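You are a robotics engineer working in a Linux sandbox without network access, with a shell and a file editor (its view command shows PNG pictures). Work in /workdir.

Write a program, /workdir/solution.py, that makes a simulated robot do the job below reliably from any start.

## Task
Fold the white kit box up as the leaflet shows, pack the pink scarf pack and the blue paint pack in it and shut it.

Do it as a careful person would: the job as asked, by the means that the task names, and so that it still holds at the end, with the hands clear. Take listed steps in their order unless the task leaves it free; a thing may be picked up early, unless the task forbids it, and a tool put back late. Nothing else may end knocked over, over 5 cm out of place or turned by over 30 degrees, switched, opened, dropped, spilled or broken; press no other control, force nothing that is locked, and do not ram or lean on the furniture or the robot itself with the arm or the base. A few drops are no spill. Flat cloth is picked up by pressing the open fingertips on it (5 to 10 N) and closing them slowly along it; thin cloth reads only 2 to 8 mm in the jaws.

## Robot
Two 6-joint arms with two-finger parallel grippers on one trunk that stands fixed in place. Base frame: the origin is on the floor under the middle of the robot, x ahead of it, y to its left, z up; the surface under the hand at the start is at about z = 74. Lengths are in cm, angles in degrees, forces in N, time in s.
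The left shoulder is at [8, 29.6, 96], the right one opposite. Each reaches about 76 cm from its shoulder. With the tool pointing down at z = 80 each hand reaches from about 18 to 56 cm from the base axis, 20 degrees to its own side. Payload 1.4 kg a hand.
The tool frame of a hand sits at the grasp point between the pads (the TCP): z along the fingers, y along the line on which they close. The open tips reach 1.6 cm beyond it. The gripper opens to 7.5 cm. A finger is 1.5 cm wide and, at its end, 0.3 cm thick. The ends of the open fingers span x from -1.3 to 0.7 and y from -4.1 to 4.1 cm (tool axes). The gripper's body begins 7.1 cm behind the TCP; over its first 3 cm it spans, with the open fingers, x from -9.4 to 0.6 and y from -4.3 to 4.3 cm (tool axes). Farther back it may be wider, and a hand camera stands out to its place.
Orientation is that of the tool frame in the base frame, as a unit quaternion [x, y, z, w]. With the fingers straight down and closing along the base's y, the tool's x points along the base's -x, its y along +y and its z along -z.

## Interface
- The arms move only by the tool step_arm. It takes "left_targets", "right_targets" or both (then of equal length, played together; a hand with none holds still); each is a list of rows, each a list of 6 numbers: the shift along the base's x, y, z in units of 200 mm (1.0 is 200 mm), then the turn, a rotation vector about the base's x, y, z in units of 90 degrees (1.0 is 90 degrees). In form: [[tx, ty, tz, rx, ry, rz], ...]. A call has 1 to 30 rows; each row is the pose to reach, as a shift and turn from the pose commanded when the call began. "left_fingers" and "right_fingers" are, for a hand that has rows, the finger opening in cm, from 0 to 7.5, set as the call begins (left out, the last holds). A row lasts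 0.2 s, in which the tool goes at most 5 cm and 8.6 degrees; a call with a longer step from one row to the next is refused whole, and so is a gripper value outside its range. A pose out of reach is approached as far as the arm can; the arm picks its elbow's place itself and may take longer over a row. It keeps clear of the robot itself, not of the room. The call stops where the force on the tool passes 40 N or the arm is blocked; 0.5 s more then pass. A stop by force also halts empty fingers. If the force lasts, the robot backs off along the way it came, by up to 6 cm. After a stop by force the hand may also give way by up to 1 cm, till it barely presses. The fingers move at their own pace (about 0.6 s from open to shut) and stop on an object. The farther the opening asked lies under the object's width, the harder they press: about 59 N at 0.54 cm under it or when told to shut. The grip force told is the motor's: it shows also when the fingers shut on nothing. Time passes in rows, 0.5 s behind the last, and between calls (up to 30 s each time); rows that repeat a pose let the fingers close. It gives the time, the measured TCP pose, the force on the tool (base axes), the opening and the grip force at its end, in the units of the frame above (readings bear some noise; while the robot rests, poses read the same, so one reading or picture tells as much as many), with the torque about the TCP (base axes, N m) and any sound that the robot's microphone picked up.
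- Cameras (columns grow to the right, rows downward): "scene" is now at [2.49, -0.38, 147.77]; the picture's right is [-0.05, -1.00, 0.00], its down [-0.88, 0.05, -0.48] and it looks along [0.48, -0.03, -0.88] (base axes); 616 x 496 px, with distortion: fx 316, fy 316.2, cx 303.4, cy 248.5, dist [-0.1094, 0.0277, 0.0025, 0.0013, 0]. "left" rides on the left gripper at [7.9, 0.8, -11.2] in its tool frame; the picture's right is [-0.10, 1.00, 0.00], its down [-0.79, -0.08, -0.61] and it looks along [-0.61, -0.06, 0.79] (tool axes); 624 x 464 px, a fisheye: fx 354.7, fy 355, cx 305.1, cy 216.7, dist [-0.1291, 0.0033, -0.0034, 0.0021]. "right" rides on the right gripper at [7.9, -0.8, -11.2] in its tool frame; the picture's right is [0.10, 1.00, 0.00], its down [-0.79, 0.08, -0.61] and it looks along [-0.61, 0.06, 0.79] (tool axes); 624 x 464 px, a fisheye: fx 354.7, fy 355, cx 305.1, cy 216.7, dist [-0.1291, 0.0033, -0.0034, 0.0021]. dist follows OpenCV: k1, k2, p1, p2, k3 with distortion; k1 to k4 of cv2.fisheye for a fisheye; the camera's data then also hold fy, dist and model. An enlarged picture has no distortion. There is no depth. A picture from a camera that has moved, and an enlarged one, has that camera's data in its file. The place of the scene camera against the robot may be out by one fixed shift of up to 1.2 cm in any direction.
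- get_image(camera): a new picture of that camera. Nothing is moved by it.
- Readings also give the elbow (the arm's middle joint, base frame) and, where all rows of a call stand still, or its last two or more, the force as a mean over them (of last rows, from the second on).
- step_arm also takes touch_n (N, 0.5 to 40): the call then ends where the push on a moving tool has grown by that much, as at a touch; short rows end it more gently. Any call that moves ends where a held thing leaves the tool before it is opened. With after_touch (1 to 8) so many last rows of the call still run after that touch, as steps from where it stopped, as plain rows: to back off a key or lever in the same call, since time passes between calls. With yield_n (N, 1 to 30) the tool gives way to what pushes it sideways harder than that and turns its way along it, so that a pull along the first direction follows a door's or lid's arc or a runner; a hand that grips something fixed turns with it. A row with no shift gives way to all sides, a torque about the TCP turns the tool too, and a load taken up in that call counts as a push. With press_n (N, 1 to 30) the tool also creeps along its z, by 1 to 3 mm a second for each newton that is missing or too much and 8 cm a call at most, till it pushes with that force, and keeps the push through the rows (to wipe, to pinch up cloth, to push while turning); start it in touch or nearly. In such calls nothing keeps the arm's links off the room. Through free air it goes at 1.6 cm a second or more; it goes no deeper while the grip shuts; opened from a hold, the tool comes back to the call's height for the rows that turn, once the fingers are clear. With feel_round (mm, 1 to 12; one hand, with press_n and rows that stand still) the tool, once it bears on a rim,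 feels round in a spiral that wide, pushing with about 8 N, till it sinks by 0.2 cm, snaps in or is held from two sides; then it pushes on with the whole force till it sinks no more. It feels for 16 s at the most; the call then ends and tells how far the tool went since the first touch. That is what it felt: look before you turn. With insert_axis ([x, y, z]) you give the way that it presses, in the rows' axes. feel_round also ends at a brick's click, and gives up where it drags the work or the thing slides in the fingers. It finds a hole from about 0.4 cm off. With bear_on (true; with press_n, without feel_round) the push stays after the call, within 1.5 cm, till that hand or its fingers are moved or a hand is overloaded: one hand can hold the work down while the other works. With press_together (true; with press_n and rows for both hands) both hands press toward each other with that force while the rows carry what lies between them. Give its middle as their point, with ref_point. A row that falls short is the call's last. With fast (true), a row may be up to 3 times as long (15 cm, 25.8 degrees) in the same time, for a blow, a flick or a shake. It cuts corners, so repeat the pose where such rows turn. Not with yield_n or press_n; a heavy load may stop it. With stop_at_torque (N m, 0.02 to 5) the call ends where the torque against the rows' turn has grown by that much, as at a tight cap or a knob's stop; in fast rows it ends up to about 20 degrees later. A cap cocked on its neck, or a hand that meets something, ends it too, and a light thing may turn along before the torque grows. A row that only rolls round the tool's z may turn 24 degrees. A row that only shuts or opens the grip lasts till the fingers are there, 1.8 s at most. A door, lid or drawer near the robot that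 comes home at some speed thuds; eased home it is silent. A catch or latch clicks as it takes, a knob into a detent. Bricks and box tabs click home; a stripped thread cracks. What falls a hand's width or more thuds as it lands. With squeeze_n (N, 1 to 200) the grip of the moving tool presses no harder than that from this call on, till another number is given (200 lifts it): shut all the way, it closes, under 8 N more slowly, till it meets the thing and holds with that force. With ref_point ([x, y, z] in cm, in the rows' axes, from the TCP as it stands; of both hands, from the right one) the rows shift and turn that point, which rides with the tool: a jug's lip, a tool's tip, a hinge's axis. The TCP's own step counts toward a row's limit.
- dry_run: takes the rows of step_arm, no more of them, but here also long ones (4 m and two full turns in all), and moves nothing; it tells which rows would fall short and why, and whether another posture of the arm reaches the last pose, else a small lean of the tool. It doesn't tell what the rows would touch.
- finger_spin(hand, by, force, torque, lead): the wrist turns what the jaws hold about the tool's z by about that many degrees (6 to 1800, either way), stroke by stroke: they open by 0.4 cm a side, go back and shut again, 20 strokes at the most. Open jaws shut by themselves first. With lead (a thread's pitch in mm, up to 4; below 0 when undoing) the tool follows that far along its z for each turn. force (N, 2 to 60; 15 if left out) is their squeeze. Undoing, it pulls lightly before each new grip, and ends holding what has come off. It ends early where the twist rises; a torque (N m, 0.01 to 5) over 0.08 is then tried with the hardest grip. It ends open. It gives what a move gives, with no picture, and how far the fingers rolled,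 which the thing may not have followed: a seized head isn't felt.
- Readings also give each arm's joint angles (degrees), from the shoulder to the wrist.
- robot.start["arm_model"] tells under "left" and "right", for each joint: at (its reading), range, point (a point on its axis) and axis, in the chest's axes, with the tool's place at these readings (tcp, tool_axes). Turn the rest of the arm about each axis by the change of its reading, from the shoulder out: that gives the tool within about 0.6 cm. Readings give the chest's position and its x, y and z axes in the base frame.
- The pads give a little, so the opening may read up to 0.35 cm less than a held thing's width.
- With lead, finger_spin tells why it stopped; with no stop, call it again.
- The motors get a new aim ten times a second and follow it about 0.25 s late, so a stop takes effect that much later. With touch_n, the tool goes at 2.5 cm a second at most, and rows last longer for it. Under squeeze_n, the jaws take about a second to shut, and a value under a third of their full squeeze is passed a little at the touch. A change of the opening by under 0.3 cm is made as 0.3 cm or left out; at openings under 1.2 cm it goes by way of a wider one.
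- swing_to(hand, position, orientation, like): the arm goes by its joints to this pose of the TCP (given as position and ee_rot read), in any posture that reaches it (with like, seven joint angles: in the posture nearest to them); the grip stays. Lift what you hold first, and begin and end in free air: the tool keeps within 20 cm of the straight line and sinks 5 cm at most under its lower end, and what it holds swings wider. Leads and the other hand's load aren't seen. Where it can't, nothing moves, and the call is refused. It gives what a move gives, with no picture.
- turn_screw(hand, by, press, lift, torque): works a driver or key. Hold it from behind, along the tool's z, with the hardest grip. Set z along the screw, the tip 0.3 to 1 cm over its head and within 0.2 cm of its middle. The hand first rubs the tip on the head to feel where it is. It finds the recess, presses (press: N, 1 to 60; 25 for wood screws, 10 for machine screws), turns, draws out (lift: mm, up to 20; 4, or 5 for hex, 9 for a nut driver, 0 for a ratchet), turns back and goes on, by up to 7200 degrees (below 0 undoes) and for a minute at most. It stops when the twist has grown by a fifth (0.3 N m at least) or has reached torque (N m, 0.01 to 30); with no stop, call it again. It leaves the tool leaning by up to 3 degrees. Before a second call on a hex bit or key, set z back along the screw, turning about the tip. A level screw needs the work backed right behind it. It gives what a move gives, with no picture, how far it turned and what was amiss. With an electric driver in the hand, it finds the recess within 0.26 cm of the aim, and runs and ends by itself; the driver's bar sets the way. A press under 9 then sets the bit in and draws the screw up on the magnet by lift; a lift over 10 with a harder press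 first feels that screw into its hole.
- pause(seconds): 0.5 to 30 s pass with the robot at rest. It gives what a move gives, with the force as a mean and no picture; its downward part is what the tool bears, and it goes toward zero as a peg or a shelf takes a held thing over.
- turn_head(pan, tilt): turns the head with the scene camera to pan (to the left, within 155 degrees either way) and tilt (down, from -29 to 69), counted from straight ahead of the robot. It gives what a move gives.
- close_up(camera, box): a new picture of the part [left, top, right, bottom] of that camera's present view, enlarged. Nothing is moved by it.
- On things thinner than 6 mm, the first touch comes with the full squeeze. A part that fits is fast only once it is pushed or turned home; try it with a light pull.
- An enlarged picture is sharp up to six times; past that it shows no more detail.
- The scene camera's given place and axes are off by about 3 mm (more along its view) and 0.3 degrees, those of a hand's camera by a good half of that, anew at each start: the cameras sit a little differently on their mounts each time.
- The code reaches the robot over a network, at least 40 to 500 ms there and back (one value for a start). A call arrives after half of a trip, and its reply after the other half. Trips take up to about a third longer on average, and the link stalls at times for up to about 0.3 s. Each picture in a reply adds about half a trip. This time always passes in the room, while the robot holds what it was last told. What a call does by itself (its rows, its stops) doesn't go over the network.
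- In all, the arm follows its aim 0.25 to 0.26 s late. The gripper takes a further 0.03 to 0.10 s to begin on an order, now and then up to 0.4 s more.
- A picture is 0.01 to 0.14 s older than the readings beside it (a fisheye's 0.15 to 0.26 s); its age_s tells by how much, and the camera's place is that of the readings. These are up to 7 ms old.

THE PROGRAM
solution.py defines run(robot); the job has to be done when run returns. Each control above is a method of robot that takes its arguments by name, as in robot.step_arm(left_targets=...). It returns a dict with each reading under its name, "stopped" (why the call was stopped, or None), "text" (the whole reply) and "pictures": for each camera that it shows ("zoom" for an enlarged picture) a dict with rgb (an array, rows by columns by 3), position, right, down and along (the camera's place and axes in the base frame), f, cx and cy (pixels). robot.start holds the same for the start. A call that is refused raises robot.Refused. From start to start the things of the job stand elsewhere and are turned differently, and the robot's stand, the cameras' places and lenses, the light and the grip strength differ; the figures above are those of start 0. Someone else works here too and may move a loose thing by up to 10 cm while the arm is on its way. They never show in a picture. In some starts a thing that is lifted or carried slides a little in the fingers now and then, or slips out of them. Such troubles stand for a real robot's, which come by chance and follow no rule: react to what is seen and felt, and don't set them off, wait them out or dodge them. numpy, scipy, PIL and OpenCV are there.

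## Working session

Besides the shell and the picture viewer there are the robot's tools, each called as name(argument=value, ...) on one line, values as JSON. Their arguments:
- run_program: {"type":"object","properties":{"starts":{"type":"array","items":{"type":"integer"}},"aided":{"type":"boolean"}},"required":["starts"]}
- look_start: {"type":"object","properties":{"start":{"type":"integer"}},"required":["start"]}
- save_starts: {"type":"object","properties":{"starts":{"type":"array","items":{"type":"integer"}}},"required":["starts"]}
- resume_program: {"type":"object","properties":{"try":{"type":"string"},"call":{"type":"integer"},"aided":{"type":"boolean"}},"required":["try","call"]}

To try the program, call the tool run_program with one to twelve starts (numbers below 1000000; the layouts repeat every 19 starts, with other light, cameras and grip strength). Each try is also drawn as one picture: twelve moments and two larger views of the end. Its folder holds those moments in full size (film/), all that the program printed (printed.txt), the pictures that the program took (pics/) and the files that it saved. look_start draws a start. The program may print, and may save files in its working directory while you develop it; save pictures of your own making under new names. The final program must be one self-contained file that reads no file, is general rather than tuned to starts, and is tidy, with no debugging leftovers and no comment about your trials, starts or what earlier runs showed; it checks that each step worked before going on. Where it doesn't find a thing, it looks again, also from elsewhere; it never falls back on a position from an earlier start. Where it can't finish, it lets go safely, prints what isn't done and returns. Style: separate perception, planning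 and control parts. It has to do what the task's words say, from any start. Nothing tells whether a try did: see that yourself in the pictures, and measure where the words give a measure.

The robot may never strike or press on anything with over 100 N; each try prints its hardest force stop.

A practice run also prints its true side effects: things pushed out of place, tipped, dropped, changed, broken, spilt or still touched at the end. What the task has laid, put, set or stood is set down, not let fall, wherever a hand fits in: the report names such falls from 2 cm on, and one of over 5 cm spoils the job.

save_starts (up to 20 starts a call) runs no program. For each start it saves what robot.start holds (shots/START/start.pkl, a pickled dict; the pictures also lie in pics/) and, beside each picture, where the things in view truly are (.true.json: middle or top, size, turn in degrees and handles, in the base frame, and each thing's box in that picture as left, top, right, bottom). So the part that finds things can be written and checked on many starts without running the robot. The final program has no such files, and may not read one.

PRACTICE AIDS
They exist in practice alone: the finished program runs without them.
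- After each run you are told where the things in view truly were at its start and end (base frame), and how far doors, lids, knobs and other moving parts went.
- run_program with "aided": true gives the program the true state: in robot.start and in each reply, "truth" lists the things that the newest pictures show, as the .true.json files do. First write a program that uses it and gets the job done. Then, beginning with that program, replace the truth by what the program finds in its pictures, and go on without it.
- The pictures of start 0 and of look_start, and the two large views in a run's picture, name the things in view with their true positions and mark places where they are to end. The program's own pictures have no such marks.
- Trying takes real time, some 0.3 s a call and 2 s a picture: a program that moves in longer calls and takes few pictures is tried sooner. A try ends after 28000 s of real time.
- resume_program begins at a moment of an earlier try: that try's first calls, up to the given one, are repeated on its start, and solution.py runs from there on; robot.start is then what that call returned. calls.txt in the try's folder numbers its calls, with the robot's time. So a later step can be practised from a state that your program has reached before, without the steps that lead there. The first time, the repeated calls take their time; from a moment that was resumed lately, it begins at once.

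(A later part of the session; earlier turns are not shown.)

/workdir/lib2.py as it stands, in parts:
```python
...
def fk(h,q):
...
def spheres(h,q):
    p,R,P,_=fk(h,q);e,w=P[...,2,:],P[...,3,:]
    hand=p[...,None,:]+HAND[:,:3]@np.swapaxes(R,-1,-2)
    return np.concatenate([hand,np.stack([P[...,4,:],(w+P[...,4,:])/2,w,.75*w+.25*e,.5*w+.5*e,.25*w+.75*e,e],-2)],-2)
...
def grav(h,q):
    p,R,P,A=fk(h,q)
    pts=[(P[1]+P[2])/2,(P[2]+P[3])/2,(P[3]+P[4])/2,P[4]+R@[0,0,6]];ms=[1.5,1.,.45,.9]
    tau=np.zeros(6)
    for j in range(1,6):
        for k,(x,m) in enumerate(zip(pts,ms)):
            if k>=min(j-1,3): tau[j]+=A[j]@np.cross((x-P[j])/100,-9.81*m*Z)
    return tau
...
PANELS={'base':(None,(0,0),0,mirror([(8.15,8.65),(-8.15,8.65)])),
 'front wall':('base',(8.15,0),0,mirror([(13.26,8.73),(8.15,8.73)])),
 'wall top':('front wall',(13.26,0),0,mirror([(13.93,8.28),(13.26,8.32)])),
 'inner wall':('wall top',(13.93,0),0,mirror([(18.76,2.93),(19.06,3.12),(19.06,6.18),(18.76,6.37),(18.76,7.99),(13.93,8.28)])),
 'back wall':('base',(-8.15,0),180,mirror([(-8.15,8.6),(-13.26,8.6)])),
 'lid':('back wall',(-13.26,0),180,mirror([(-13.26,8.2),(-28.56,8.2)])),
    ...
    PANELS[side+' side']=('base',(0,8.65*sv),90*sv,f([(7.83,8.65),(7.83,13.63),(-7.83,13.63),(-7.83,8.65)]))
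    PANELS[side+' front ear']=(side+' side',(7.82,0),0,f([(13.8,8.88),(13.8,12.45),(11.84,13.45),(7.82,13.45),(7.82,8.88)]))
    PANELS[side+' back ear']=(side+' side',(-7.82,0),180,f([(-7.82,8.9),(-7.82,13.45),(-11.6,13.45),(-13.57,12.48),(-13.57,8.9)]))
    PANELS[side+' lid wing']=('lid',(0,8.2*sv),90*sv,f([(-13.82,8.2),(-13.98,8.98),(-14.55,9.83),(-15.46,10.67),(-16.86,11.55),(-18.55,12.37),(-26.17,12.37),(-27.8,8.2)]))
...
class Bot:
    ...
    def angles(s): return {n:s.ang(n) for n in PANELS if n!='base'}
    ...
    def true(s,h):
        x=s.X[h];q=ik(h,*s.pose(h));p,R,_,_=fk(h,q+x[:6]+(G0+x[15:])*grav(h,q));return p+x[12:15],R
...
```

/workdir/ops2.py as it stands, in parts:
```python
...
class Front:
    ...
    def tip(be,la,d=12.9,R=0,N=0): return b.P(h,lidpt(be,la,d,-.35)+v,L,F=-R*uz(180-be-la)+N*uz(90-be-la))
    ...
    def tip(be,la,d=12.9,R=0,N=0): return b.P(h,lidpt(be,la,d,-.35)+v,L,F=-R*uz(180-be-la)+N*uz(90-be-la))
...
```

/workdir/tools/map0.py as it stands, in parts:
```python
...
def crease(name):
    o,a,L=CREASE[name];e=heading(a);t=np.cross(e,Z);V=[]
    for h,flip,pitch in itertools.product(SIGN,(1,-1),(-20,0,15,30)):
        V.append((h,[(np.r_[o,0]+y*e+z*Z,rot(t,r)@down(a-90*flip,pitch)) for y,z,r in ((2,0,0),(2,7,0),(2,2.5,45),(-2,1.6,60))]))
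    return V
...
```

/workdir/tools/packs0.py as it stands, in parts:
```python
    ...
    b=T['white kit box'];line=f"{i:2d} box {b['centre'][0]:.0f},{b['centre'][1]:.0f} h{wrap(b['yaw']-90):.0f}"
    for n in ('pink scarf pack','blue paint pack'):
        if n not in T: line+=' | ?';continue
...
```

View /tmp/m.png

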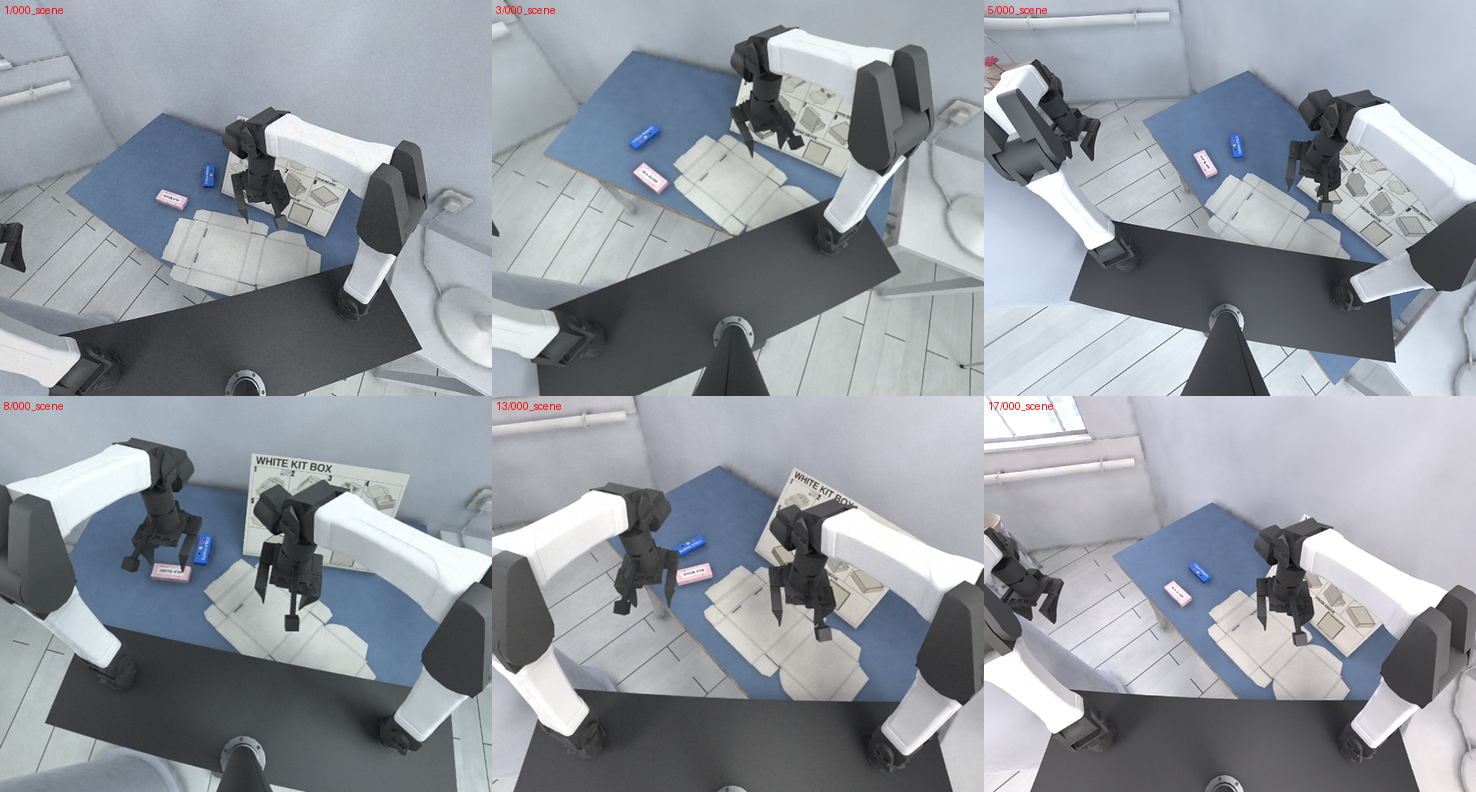

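```bash
mkdir -p /workdir/src; cd /workdir/src; cat > 1_model.py <<'E'
"""Folds a mailer box up from its flat blank, packs two packs into it and shuts it.

The file has five parts: models, perception, planning, control and the steps of the job.
Lengths are in cm, angles in degrees and forces in N.  The box frame has its origin on the table
under the middle of the box's base; its axes are u (toward the front wall), v and z (up).
"""
import itertools
from collections import namedtuple

import cv2
import numpy as np
from scipy import ndimage
from scipy.optimize import least_squares, minimize
from scipy.spatial.transform import Rotation


class Trouble(Exception):
    """The job cannot be finished."""


class Retry(Exception):
    """A step has to be planned anew from a fresh look."""


# ======================================================================================= models

X, Y, Z = np.eye(3)
TABLE = 74.0
SIGN = {'left': 1, 'right': -1}
OTHER = {'left': 'right', 'right': 'left'}


def dot(a, b):
    return (a * b).sum(-1)


def norm(v):
    return np.linalg.norm(v, axis=-1)


def unit(v):
    return v / (norm(v)[..., None] + 1e-12)


def sin(angle):
    return np.sin(np.radians(angle))


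def cos(angle):
    return np.cos(np.radians(angle))


def atan(y, x):
    return np.degrees(np.arctan2(y, x))


def wrap(angle):
    return (angle + 180) % 360 - 180


def heading(angle):
    """Level unit vector(s) at this angle from the first axis."""
    return np.stack([cos(angle), sin(angle), np.zeros(np.shape(angle))], -1)


def rising(angle):
    """Unit vector in the box's u-z plane, at this angle above u."""
    return np.array([cos(angle), 0, sin(angle)])


def rot(axis, angle):
    """Matrix (or stack of matrices) of a turn about a unit axis."""
    x, y, z = axis
    skew = np.array([[0, -z, y], [z, 0, -x], [-y, x, 0.]])
    angle = np.asarray(angle)[..., None, None]
    return np.eye(3) + sin(angle) * skew + (1 - cos(angle)) * (skew @ skew)


def turn(vector):
    return Rotation.from_rotvec(np.radians(vector)).as_matrix()


def turn_vector(matrix):
    return np.degrees(Rotation.from_matrix(matrix).as_rotvec())


def down(yaw=0., pitch=0., roll=0.):
    """Tool pointing down, its body toward the heading yaw; pitch tips the fingers that way."""
    return rot(Z, yaw) @ rot(X, roll) @ rot(Y, -pitch) @ np.diag([-1., 1, -1])


def half_planes(outline):
    """Outward normals and offsets of the convex hull of points in the plane."""
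    hull = cv2.convexHull(np.float32(outline))[:, 0].astype(float)
    along = unit(np.roll(hull, -1, 0) - hull)
    normals = np.c_[along[:, 1], -along[:, 0]]
    return normals, dot(normals, hull)


def outside(planes, points):
    """How far points lie outside a convex outline; below zero inside it."""
    normals, offsets = planes
    return (points[..., :2] @ normals.T - offsets).max(-1)


# ---------------------------------------------------------------------------------------- arms

TIP = np.array([0, 0, 1.6])
WRIST = np.array([-4.4, 0, -16.63])
UPPER_ARM, FOREARM, FOREARM_BEND, WRIST_LINK = 26.4, 25.23, 103.77, 7.4
JOINT_MIN = np.array([-148, -88, 2, -88, 2, -118.])
JOINT_MAX = np.array([173, 118, 175, 88, 178, 118.])
JOINT_STIFFNESS = np.array([80, 80, 80, 10, 10, 10.])        # N m per radian
LINK_MASS = np.array([1.5, 1.0, 0.45, 0.9])
CHEST_FRONT, CHEST_Z, CHEST_HALF = 15.3, 82.55, 2.8

Chain = namedtuple('Chain', 'tcp axes joints joint_axes')


def shoulder(hand):
    return np.array([6, 30. * SIGN[hand], 96])


def inverse(hand, tcp, axes):
    """Joint angles for tool poses; NaN where a pose is out of reach."""
    sign, wrist = SIGN[hand], tcp + axes @ WRIST - shoulder(hand)
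    azimuth = atan(wrist[..., 1], wrist[..., 0])
    out, across = heading(azimuth), heading(azimuth + 90)
    x, z = axes[..., 0], axes[..., 2]
    sideways = dot(z, across)
    link = unit(z - sideways[..., None] * across)
    link_angle = (atan(link[..., 2], dot(link, out)) + 270) % 360 - 270
    far = dot(wrist, out) - 2 - WRIST_LINK * dot(link, out)
    high = wrist[..., 2] - WRIST_LINK * link[..., 2]
    span = np.hypot(far, high)
    opening = (span ** 2 + UPPER_ARM ** 2 - FOREARM ** 2) / (2 * span * UPPER_ARM)
    upper = atan(high, far) + np.degrees(np.arccos(np.where(abs(opening) > 1, np.nan, opening)))
    q2 = 90 - upper
    q3 = FOREARM_BEND - q2 - atan(high - UPPER_ARM * sin(upper), far - UPPER_ARM * cos(upper))
    normal = np.cross(across, link)
    return np.stack([-sign * azimuth, q2, q3, 90 - q2 - q3 - link_angle,
                     90 + sign * np.degrees(np.arcsin(np.clip(sideways, -1, 1))),
                     -sign * atan(dot(x, np.cross(z, normal)), dot(x, normal))], -1)


def forward(hand, q):
    """Tool pose, joint places and joint axes for joint angles."""
    sign = SIGN[hand]
    out, across = heading(-sign * q[..., 0]), heading(90 - sign * q[..., 0])
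    q2, q3, q4, q5, q6 = (q[..., k, None] for k in range(1, 6))

    def toward(elevation):
        return out * cos(elevation) + Z * sin(elevation)

    root = shoulder(hand) + 2 * out
    elbow = root + UPPER_ARM * toward(90 - q2)
    bend = elbow + FOREARM * toward(FOREARM_BEND - q2 - q3)
    link = toward(90 - q2 - q3 - q4)
    wrist, normal = bend + WRIST_LINK * link, np.cross(link, across)
    z = link * cos(q5 - 90) + across * sign * sin(q5 - 90)
    x = -normal * cos(q6) + np.cross(z, normal) * sign * sin(q6)
    axes = np.stack([x, np.cross(z, x), z], -1)
    return Chain(wrist - axes @ WRIST, axes,
                 np.stack([root - 2 * out, root, elbow, bend, wrist, wrist], -2),
                 np.stack([-sign * Z + 0 * out, across, across, across, sign * normal, -sign * z], -2))


def joint_margin(q):
    return np.nan_to_num(np.minimum(q - JOINT_MIN, JOINT_MAX - q).min(-1), nan=-50)


def jacobian(hand, q, at):
    """Motion of the tool's point `at` for each joint, in m per radian."""
    chain = forward(hand, q)
    return np.cross(chain.joint_axes, (chain.tcp + chain.axes @ at - chain.joints) / 100)


def gravity_torque(hand, q):
    chain = forward(hand, q)
    joints = chain.joints
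    centres = np.vstack([(joints[1:4] + joints[2:5]) / 2, joints[4] + 6 * chain.axes[:, 2]])
    moments = np.cross((centres - joints[:, None]) / 100, -9.81 * LINK_MASS[:, None] * Z)
    borne = np.arange(4) >= np.minimum(np.arange(6) - 1, 3)[:, None]
    return dot((moments * borne[..., None]).sum(1), chain.joint_axes)


def both_sides(balls):
    return np.array([(x, sign * y, z, r) for x, y, z, r in balls for sign in ((1, -1) if y else (1,))])


# Balls (x, y, z, radius) that cover the open hand, for keeping off the trunk and the leaflet.
HAND_COVER = both_sides([(-1.33, 2.95, -2.48, 3.49), (-8.07, 4.64, -6.13, 2.85), (-.33, 4.69, -5.47, 2.64),
                         (.15, 3.85, 1.25, 1.43), (-4.5, 3.6, -10, 3.57), (8.69, 0, -12.13, 2.5),
                         (5.69, 0, -11.8, 2.1)])
COVER_RADII = np.r_[HAND_COVER[:, 3], 4.14, 4.14, 5.56, 3.6, 3.6, 3.6, 4.5]
HAND_CORNERS = both_sides([(-9.4, 4.3, -7.1, 0), (.6, 4.3, -7.1, 0), (10, 2, -10.5, 0)])[:, :3]
# Closer fitting balls of the forearm, the wrist link and the hand, for keeping the arms apart.
FOREARM_BALLS = both_sides([(2.3, 0, 1.1, 3.3), (-.5, 0, -2.2, 4.6), (-1, 0, -8.2, 4.8), (-.7, 0, -16.2, 3.2),
                            (0, 0, -23.4, 5.2), (.3, 0, 1.7, 3.4)])
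WRIST_BALLS = both_sides([(-.6, 0, -1.3, 3.9), (.1, 0, .9, 3.2), (-7.1, 0, .9, 2.9), (-6.9, 0, -1.9, 2.9)])
HAND_BALLS = both_sides([(8.6, 0, -12, 1.8), (4.5, 0, -12, 1.5), (-4.3, 0, -12.6, 2.8), (-9.2, 3.2, -7, 1.3),
                         (-4.6, 3.3, -8.3, 1.4), (0, 3.7, -7.3, 1.2), (-.3, 0, 0, 1), (-2, 0, -3.5, 1.8)])
BALL_RADII = np.r_[FOREARM_BALLS[:, 3], WRIST_BALLS[:, 3], HAND_BALLS[:, 3]]


def placed(origin, axes, points):
    return origin[..., None, :] + points[..., :3] @ np.swapaxes(axes, -1, -2)


def cover(chain):
    elbow, bend, wrist = (chain.joints[..., k, :] for k in (2, 3, 4))
    links = [wrist, (bend + wrist) / 2] + [bend + (elbow - bend) * k / 4 for k in range(5)]
    return np.concatenate([placed(chain.tcp, chain.axes, HAND_COVER), np.stack(links, -2)], -2)


def balls(chain):
    parts, across = [placed(chain.tcp, chain.axes, HAND_BALLS)], chain.joint_axes[..., 1, :]
    for k, link in ((4, WRIST_BALLS), (3, FOREARM_BALLS)):
        along = unit(chain.joints[..., k, :] - chain.joints[..., k - 1, :])
        parts.insert(0, placed(chain.joints[..., k, :], np.stack([np.cross(across, along), across, along], -1), link))
    return np.concatenate(parts, -2)


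def arm_gap(these, those):
    """Room between two arms, given by their balls."""
    gaps = norm(these[..., :, None, :] - those[..., None, :, :]) - BALL_RADII[:, None] - BALL_RADII
    return gaps.min((-1, -2))


def fixture_gap(chain, centres):
    """Room between an arm (with its cover) and the trunk, and under the arm and the hand's body."""
    x, y, z = np.moveaxis(centres, -1, 0)
    chest = np.hypot(np.maximum(x - CHEST_FRONT, 0), np.maximum(abs(z - CHEST_Z) - CHEST_HALF, 0))
    shoulders = np.sqrt((x - 6.6) ** 2 + (abs(y) - 30) ** 2 + (z - 96) ** 2) - 5
    lowest = np.minimum((z - COVER_RADII)[..., len(HAND_COVER):].min(-1),
                        placed(chain.tcp, chain.axes, HAND_CORNERS)[..., 2].min(-1))
    return np.minimum((np.minimum(chest, shoulders) - COVER_RADII).min(-1), lowest - TABLE)


def hand_gap(tip, axes, opening, points):
    """Room between a hand (wedge-shaped fingers, body and camera) and the nearest of the points."""
    if not len(points):
        return np.full(tip.shape[:-1], 99.)
    local = (points - tip[..., None, :]) @ axes
    x, y, back = local[..., 0], abs(local[..., 1]) - np.asarray(opening)[..., None] / 2, -local[..., 2]
    finger = np.maximum.reduce([x - .7, -.68 * (x + .5 + 1.05 * back), -y, y - np.clip(.3 + .28 * back, .3, 2.3),
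                                -back, back - 8.7])
    body = np.maximum.reduce([abs(x + 4.6) - 6, abs(local[..., 1]) - 5, 8.7 - back, back - 22])
    camera = norm(local - [8.3, 0, -13.6]) - 2.6
    return np.minimum.reduce([finger, body, camera]).min(-1)


class ArmError:
    """How the true pose of a tool differs from its readings: joint offsets, sag and a shift."""
    SAG = np.array([0, .05, .15, .35, 1.2, 0])                 # degrees per N m
    SPREAD = np.r_[[2] * 6, .01, .05, .07, .2, .4, .01, 1.2, 1.2, .4, .3, .3, [.15] * 3, [.2] * 3]

    def __init__(self, hand, values=np.zeros(len(SPREAD))):
        self.hand = hand
        self.offset, self.sag, self.shift, tilt, self.camera_shift, camera_turn = np.split(values, [6, 12, 15, 17, 20])
        self.tilt, self.camera_turn = turn(np.r_[tilt, 0]), turn(camera_turn)

    def bend(self, q):
        return self.offset + (self.SAG + self.sag) * gravity_torque(self.hand, q)

    def true_pose(self, q):
        tcp, axes = forward(self.hand, q + self.bend(q))[:2]
        return self.tilt @ (tcp - TABLE * Z) + TABLE * Z + self.shift, self.tilt @ axes

    def joints_for(self, tcp, axes):
        q = inverse(self.hand, self.tilt.T @ (tcp - self.shift - TABLE * Z) + TABLE * Z, self.tilt.T @ axes)
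        return q - self.bend(q)


# -------------------------------------------------------------------------------------- things

CARD = 0.25
HALF_DEPTH, HALF_WIDTH, WALL, WALL_TOP, LID = 8.15, 8.65, 5.11, 0.67, 15.3

Panel = namedtuple('Panel', 'parent hinge away outline')


def mirrored(half):
    return half + [(u, -v) for u, v in half[::-1]]


def blank_panels():
    """Panels of the flat blank: a point of each one's crease, its heading from there and its outline."""
    panels = {
        'base': Panel(None, (0, 0), 0, mirrored([(8.15, 8.65), (-8.15, 8.65)])),
        'front wall': Panel('base', (8.15, 0), 0, mirrored([(13.26, 8.73), (8.15, 8.73)])),
        'wall top': Panel('front wall', (13.26, 0), 0, mirrored([(13.93, 8.28), (13.26, 8.32)])),
        'inner wall': Panel('wall top', (13.93, 0), 0, mirrored(
            [(18.76, 2.93), (19.06, 3.12), (19.06, 6.18), (18.76, 6.37), (18.76, 7.99), (13.93, 8.28)])),
        'back wall': Panel('base', (-8.15, 0), 180, mirrored([(-8.15, 8.6), (-13.26, 8.6)])),
        'lid': Panel('back wall', (-13.26, 0), 180, mirrored([(-13.26, 8.2), (-28.56, 8.2)])),
        'flap': Panel('lid', (-28.56, 0), 180, mirrored([(-28.56, 7.62), (-32.73, 6.45)]))}
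    half = {
        'side': Panel('base', (0, 8.65), 90, [(7.82, 8.65), (7.82, 13.63), (-7.82, 13.63), (-7.82, 8.65)]),
        'front ear': Panel('side', (7.82, 0), 0,
                           [(13.8, 8.88), (13.8, 12.45), (11.84, 13.45), (7.82, 13.45), (7.82, 8.88)]),
        'back ear': Panel('side', (-7.82, 0), 180,
                          [(-7.82, 8.9), (-7.82, 13.45), (-11.6, 13.45), (-13.57, 12.48), (-13.57, 8.9)]),
        'wing': Panel('lid', (-22, 8.2), 90, [(-13.82, 8.2), (-13.98, 8.98), (-14.55, 9.83), (-15.46, 10.67),
                                              (-16.86, 11.55), (-18.55, 12.37), (-26.17, 12.37), (-27.8, 8.2)])}
    for (side, sign), (name, (parent, (u, v), away, outline)) in itertools.product(SIDES.items(), half.items()):
        panels[f'{side} {name}'] = Panel(f'{side} {parent}' if parent in half else parent, (u, sign * v), sign * away,
                                         [(a, sign * b) for a, b in outline[::sign]])
    return panels


SIDES = {'right': 1, 'left': -1}
PANELS = blank_panels()
NAMES = list(PANELS)
PLANES = [half_planes(panel.outline) for panel in PANELS.values()]


def carried_by(name):
    """Numbers of the panels that turn with a crease."""
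    return [NAMES.index(name)] + [k for child in NAMES if PANELS[child].parent == name for k in carried_by(child)]


def blank_rims(step=0.4):
    """Points along the panels' rims: place, outward direction, panel number and whether the rim is cut."""
    places, outward, numbers = [], [], []
    for number, panel in enumerate(PANELS.values()):
        corners = np.c_[panel.outline, np.full(len(panel.outline), CARD / 2)]
        for a, b in zip(corners, np.roll(corners, -1, 0)):
            count = int(norm(b - a) / step)
            places += [a + (b - a) * (k + .5) / count for k in range(count)]
            outward += [np.cross(unit(b - a), Z)] * count
            numbers += [number] * count
    places, outward, numbers = np.array(places), np.array(outward), np.array(numbers)
    joined = [(outside(planes, places + .04 * outward) < 0) & (numbers != k) for k, planes in enumerate(PLANES)]
    return places, outward, numbers, ~np.any(joined, 0)


RIM, RIM_OUTWARD, RIM_PANEL, RIM_CUT = blank_rims()


class Placed:
    """Something that stands on the table."""

    def __init__(self, x, y, yaw):
        self.x, self.y, self.yaw = x, y, yaw
        self.origin, self.axes = np.array([x, y, TABLE]), rot(Z, yaw)

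    def world(self, points):
        return self.origin + np.asarray(points) @ self.axes.T

    def local(self, points):
        return (points - self.origin) @ self.axes


class Box(Placed):
    """The box: where it stands and how far each crease is folded."""

    def __init__(self, x, y, yaw, angles=None):
        super().__init__(x, y, yaw)
        self.angles = {name: 0. for name in NAMES} | (angles or {})

    def __getitem__(self, name):
        return self.angles[name]

    def at(self, x, y, yaw):
        return Box(x, y, yaw, self.angles)

    def folded(self, angles):
        return Box(self.x, self.y, self.yaw, self.angles | angles)

    def frames(self):
        """For each panel, the turn and shift that take it from the flat blank to its place."""
        frames = {None: (self.axes, self.origin)}
        for name, panel in PANELS.items():
            fold, hinge = rot(heading(panel.away - 90), self[name]), np.r_[panel.hinge, CARD / 2]
            axes, origin = frames[panel.parent]
            frames[name] = axes @ fold, axes @ (hinge - fold @ hinge) + origin
        return np.array([frames[name][0] for name in NAMES]), np.array([frames[name][1] for name in NAMES])

    def rim(self, above=-1.):
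        """Points along all rims that stand at least so high above the table."""
        axes, origins = self.frames()
        points = (dot(axes[RIM_PANEL], RIM[:, None]) + origins[RIM_PANEL])[::2]
        return points[points[:, 2] > TABLE + above]

    def outlines(self):
        return [placed(origin, axes, np.c_[panel.outline, np.full(len(panel.outline), CARD / 2)])
                for panel, axes, origin in zip(PANELS.values(), *self.frames())]


PACK_SIZES = {'pink scarf pack': np.array([11.5, 4.8, 2.0]), 'blue paint pack': np.array([11.0, 4.0, 1.8])}


class Pack(Placed):
    """A pack that lies flat, its long side along its first axis."""

    def __init__(self, name, x, y, yaw, floor=0.):
        super().__init__(x, y, yaw)
        self.name, self.size, self.floor = name, PACK_SIZES[name], floor

    def corners(self):
        return self.world(np.array(list(itertools.product((-.5, .5), (-.5, .5), (0, 1)))) * self.size + self.floor * Z)

    def rim(self):
        grid = np.array(list(itertools.product(np.linspace(-.5, .5, 11), (-.5, 0, .5), (.4, 1))))
        return self.world(grid * self.size + self.floor * Z)


class Leaflet(Placed):
    """The leaflet's board; its origin is the middle of its lower edge, and it leans back along its first axis."""
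    WIDTH, DEPTH, HEIGHT = 42., 13.6, 26.5

    def face(self, across, up):
        """Points of the board, by their place across it and their share of its height."""
        across, up = np.broadcast_arrays(across, up)
        return np.stack([up * self.DEPTH, across, up * self.HEIGHT], -1)

    def gap(self, points):
        back, across, up = np.moveaxis(self.local(points), -1, 0)
        front = (up * self.DEPTH - back * self.HEIGHT) / np.hypot(self.DEPTH, self.HEIGHT)
        return np.maximum.reduce([front, abs(across) - self.WIDTH / 2, up - self.HEIGHT])
E
cd ..; python3 - <<'E'
exec(open('src/1_model.py').read())
import lib2
q=np.array([20,30,70,50,100,30.])
for h in SIGN:
    c=forward(h,q);print(abs(c.tcp-lib2.fk(h,q)[0]).max(),abs(c.axes-lib2.fk(h,q)[1]).max(),inverse(h,c.tcp,c.axes),abs(gravity_torque(h,q)-lib2.grav(h,q)).max(),abs(cover(c)-lib2.spheres(h,q)).max(),balls(c).shape)
print(len(RIM),RIM_CUT.sum(),outside(PLANES[0],np.array([0,0.])),[(n,int((RIM_PANEL==k).sum()),int(RIM_CUT[RIM_PANEL==k].sum())) for k,n in enumerate(NAMES)])
print((outside(PLANES[3],RIM+.5*RIM_OUTWARD)>0)[RIM_PANEL==3].mean(),[(outside(PLANES[k],RIM+.2*RIM_OUTWARD)>0)[RIM_PANEL==k].mean() for k in range(15)])
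import pickle,glob,json
for k in (1,5,8,13):
  for f in glob.glob(f'shots/{k}/pics/*.true.json'):
    t=json.load(open(f));t=t if isinstance(t,list) else t['things']
    print([x for x in t if 'leaf' in x['name']])
E
```

```text
0.0 0.0 [ 20.  30.  70.  50. 100.  30.] 1.7763568394002505e-15 1.4210854715202004e-14 (21, 3)
0.0 0.0 [ 20.  30.  70.  50. 100.  30.] 1.3877787807814457e-17 1.4210854715202004e-14 (21, 3)
1365 494 -8.149999618529803 [('base', 166, 4), ('front wall', 110, 26), ('wall top', 84, 2), ('inner wall', 101, 60), ('back wall', 108, 26), ('lid', 156, 8), ('flap', 90, 52), ('right side', 102, 41), ('right front ear', 48, 37), ('right back ear', 47, 36), ('right wing', 78, 44), ('left side', 102, 41), ('left front ear', 48, 37), ('left back ear', 47, 36), ('left wing', 78, 44)]
1.0 [np.float64(1.0), np.float64(1.0), np.float64(1.0), np.float64(0.8415841584158416), np.float64(1.0), np.float64(1.0), np.float64(1.0), np.float64(1.0), np.float64(1.0), np.float64(1.0), np.float64(1.0), np.float64(1.0), np.float64(1.0), np.float64(1.0), np.float64(1.0)]
[{'name': 'kit box leaflet', 'centre': [51.0, -28.3, 87.3], 'size': [42.0, 19.3, 26.5], 'yaw': -131.0, 'tilt': 0, 'foot_top_z': [74.0, 100.5], 'box': [277, 144, 436, 297]}]
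[{'name': 'kit box leaflet', 'centre': [51.0, -28.3, 87.3], 'size': [42.0, 19.3, 26.5], 'yaw': -131.0, 'tilt': 0, 'foot_top_z': [74.0, 100.5], 'box': [-20, 54, 347, 449]}]
[{'name': 'kit box leaflet', 'centre': [51.0, -28.3, 87.3], 'size': [42.0, 19.3, 26.5], 'yaw': -131.0, 'tilt': 0, 'foot_top_z': [74.0, 100.5], 'box': [-32, 206, 81, 423]}]
[{'name': 'kit box leaflet', 'centre': [40.1, -41.6, 87.3], 'size': [42.0, 19.3, 26.5], 'yaw': -125.0, 'tilt': 0, 'foot_top_z': [74.0, 100.5], 'box': [390, 175, 568, 328]}]
[{'name': 'kit box leaflet', 'centre': [40.1, -41.6, 87.3], 'size': [42.0, 19.3, 26.5], 'yaw': -125.0, 'tilt': 0, 'foot_top_z': [74.0, 100.5], 'box': [-18, -42, 273, 424]}]
[{'name': 'kit box leaflet', 'centre': [40.1, -41.6, 87.3], 'size': [42.0, 19.3, 26.5], 'yaw': -125.0, 'tilt': 0, 'foot_top_z': [74.0, 100.5], 'box': [-32, 200, -4, 280]}]
[]
[]
[]
[]
[]
[]
```

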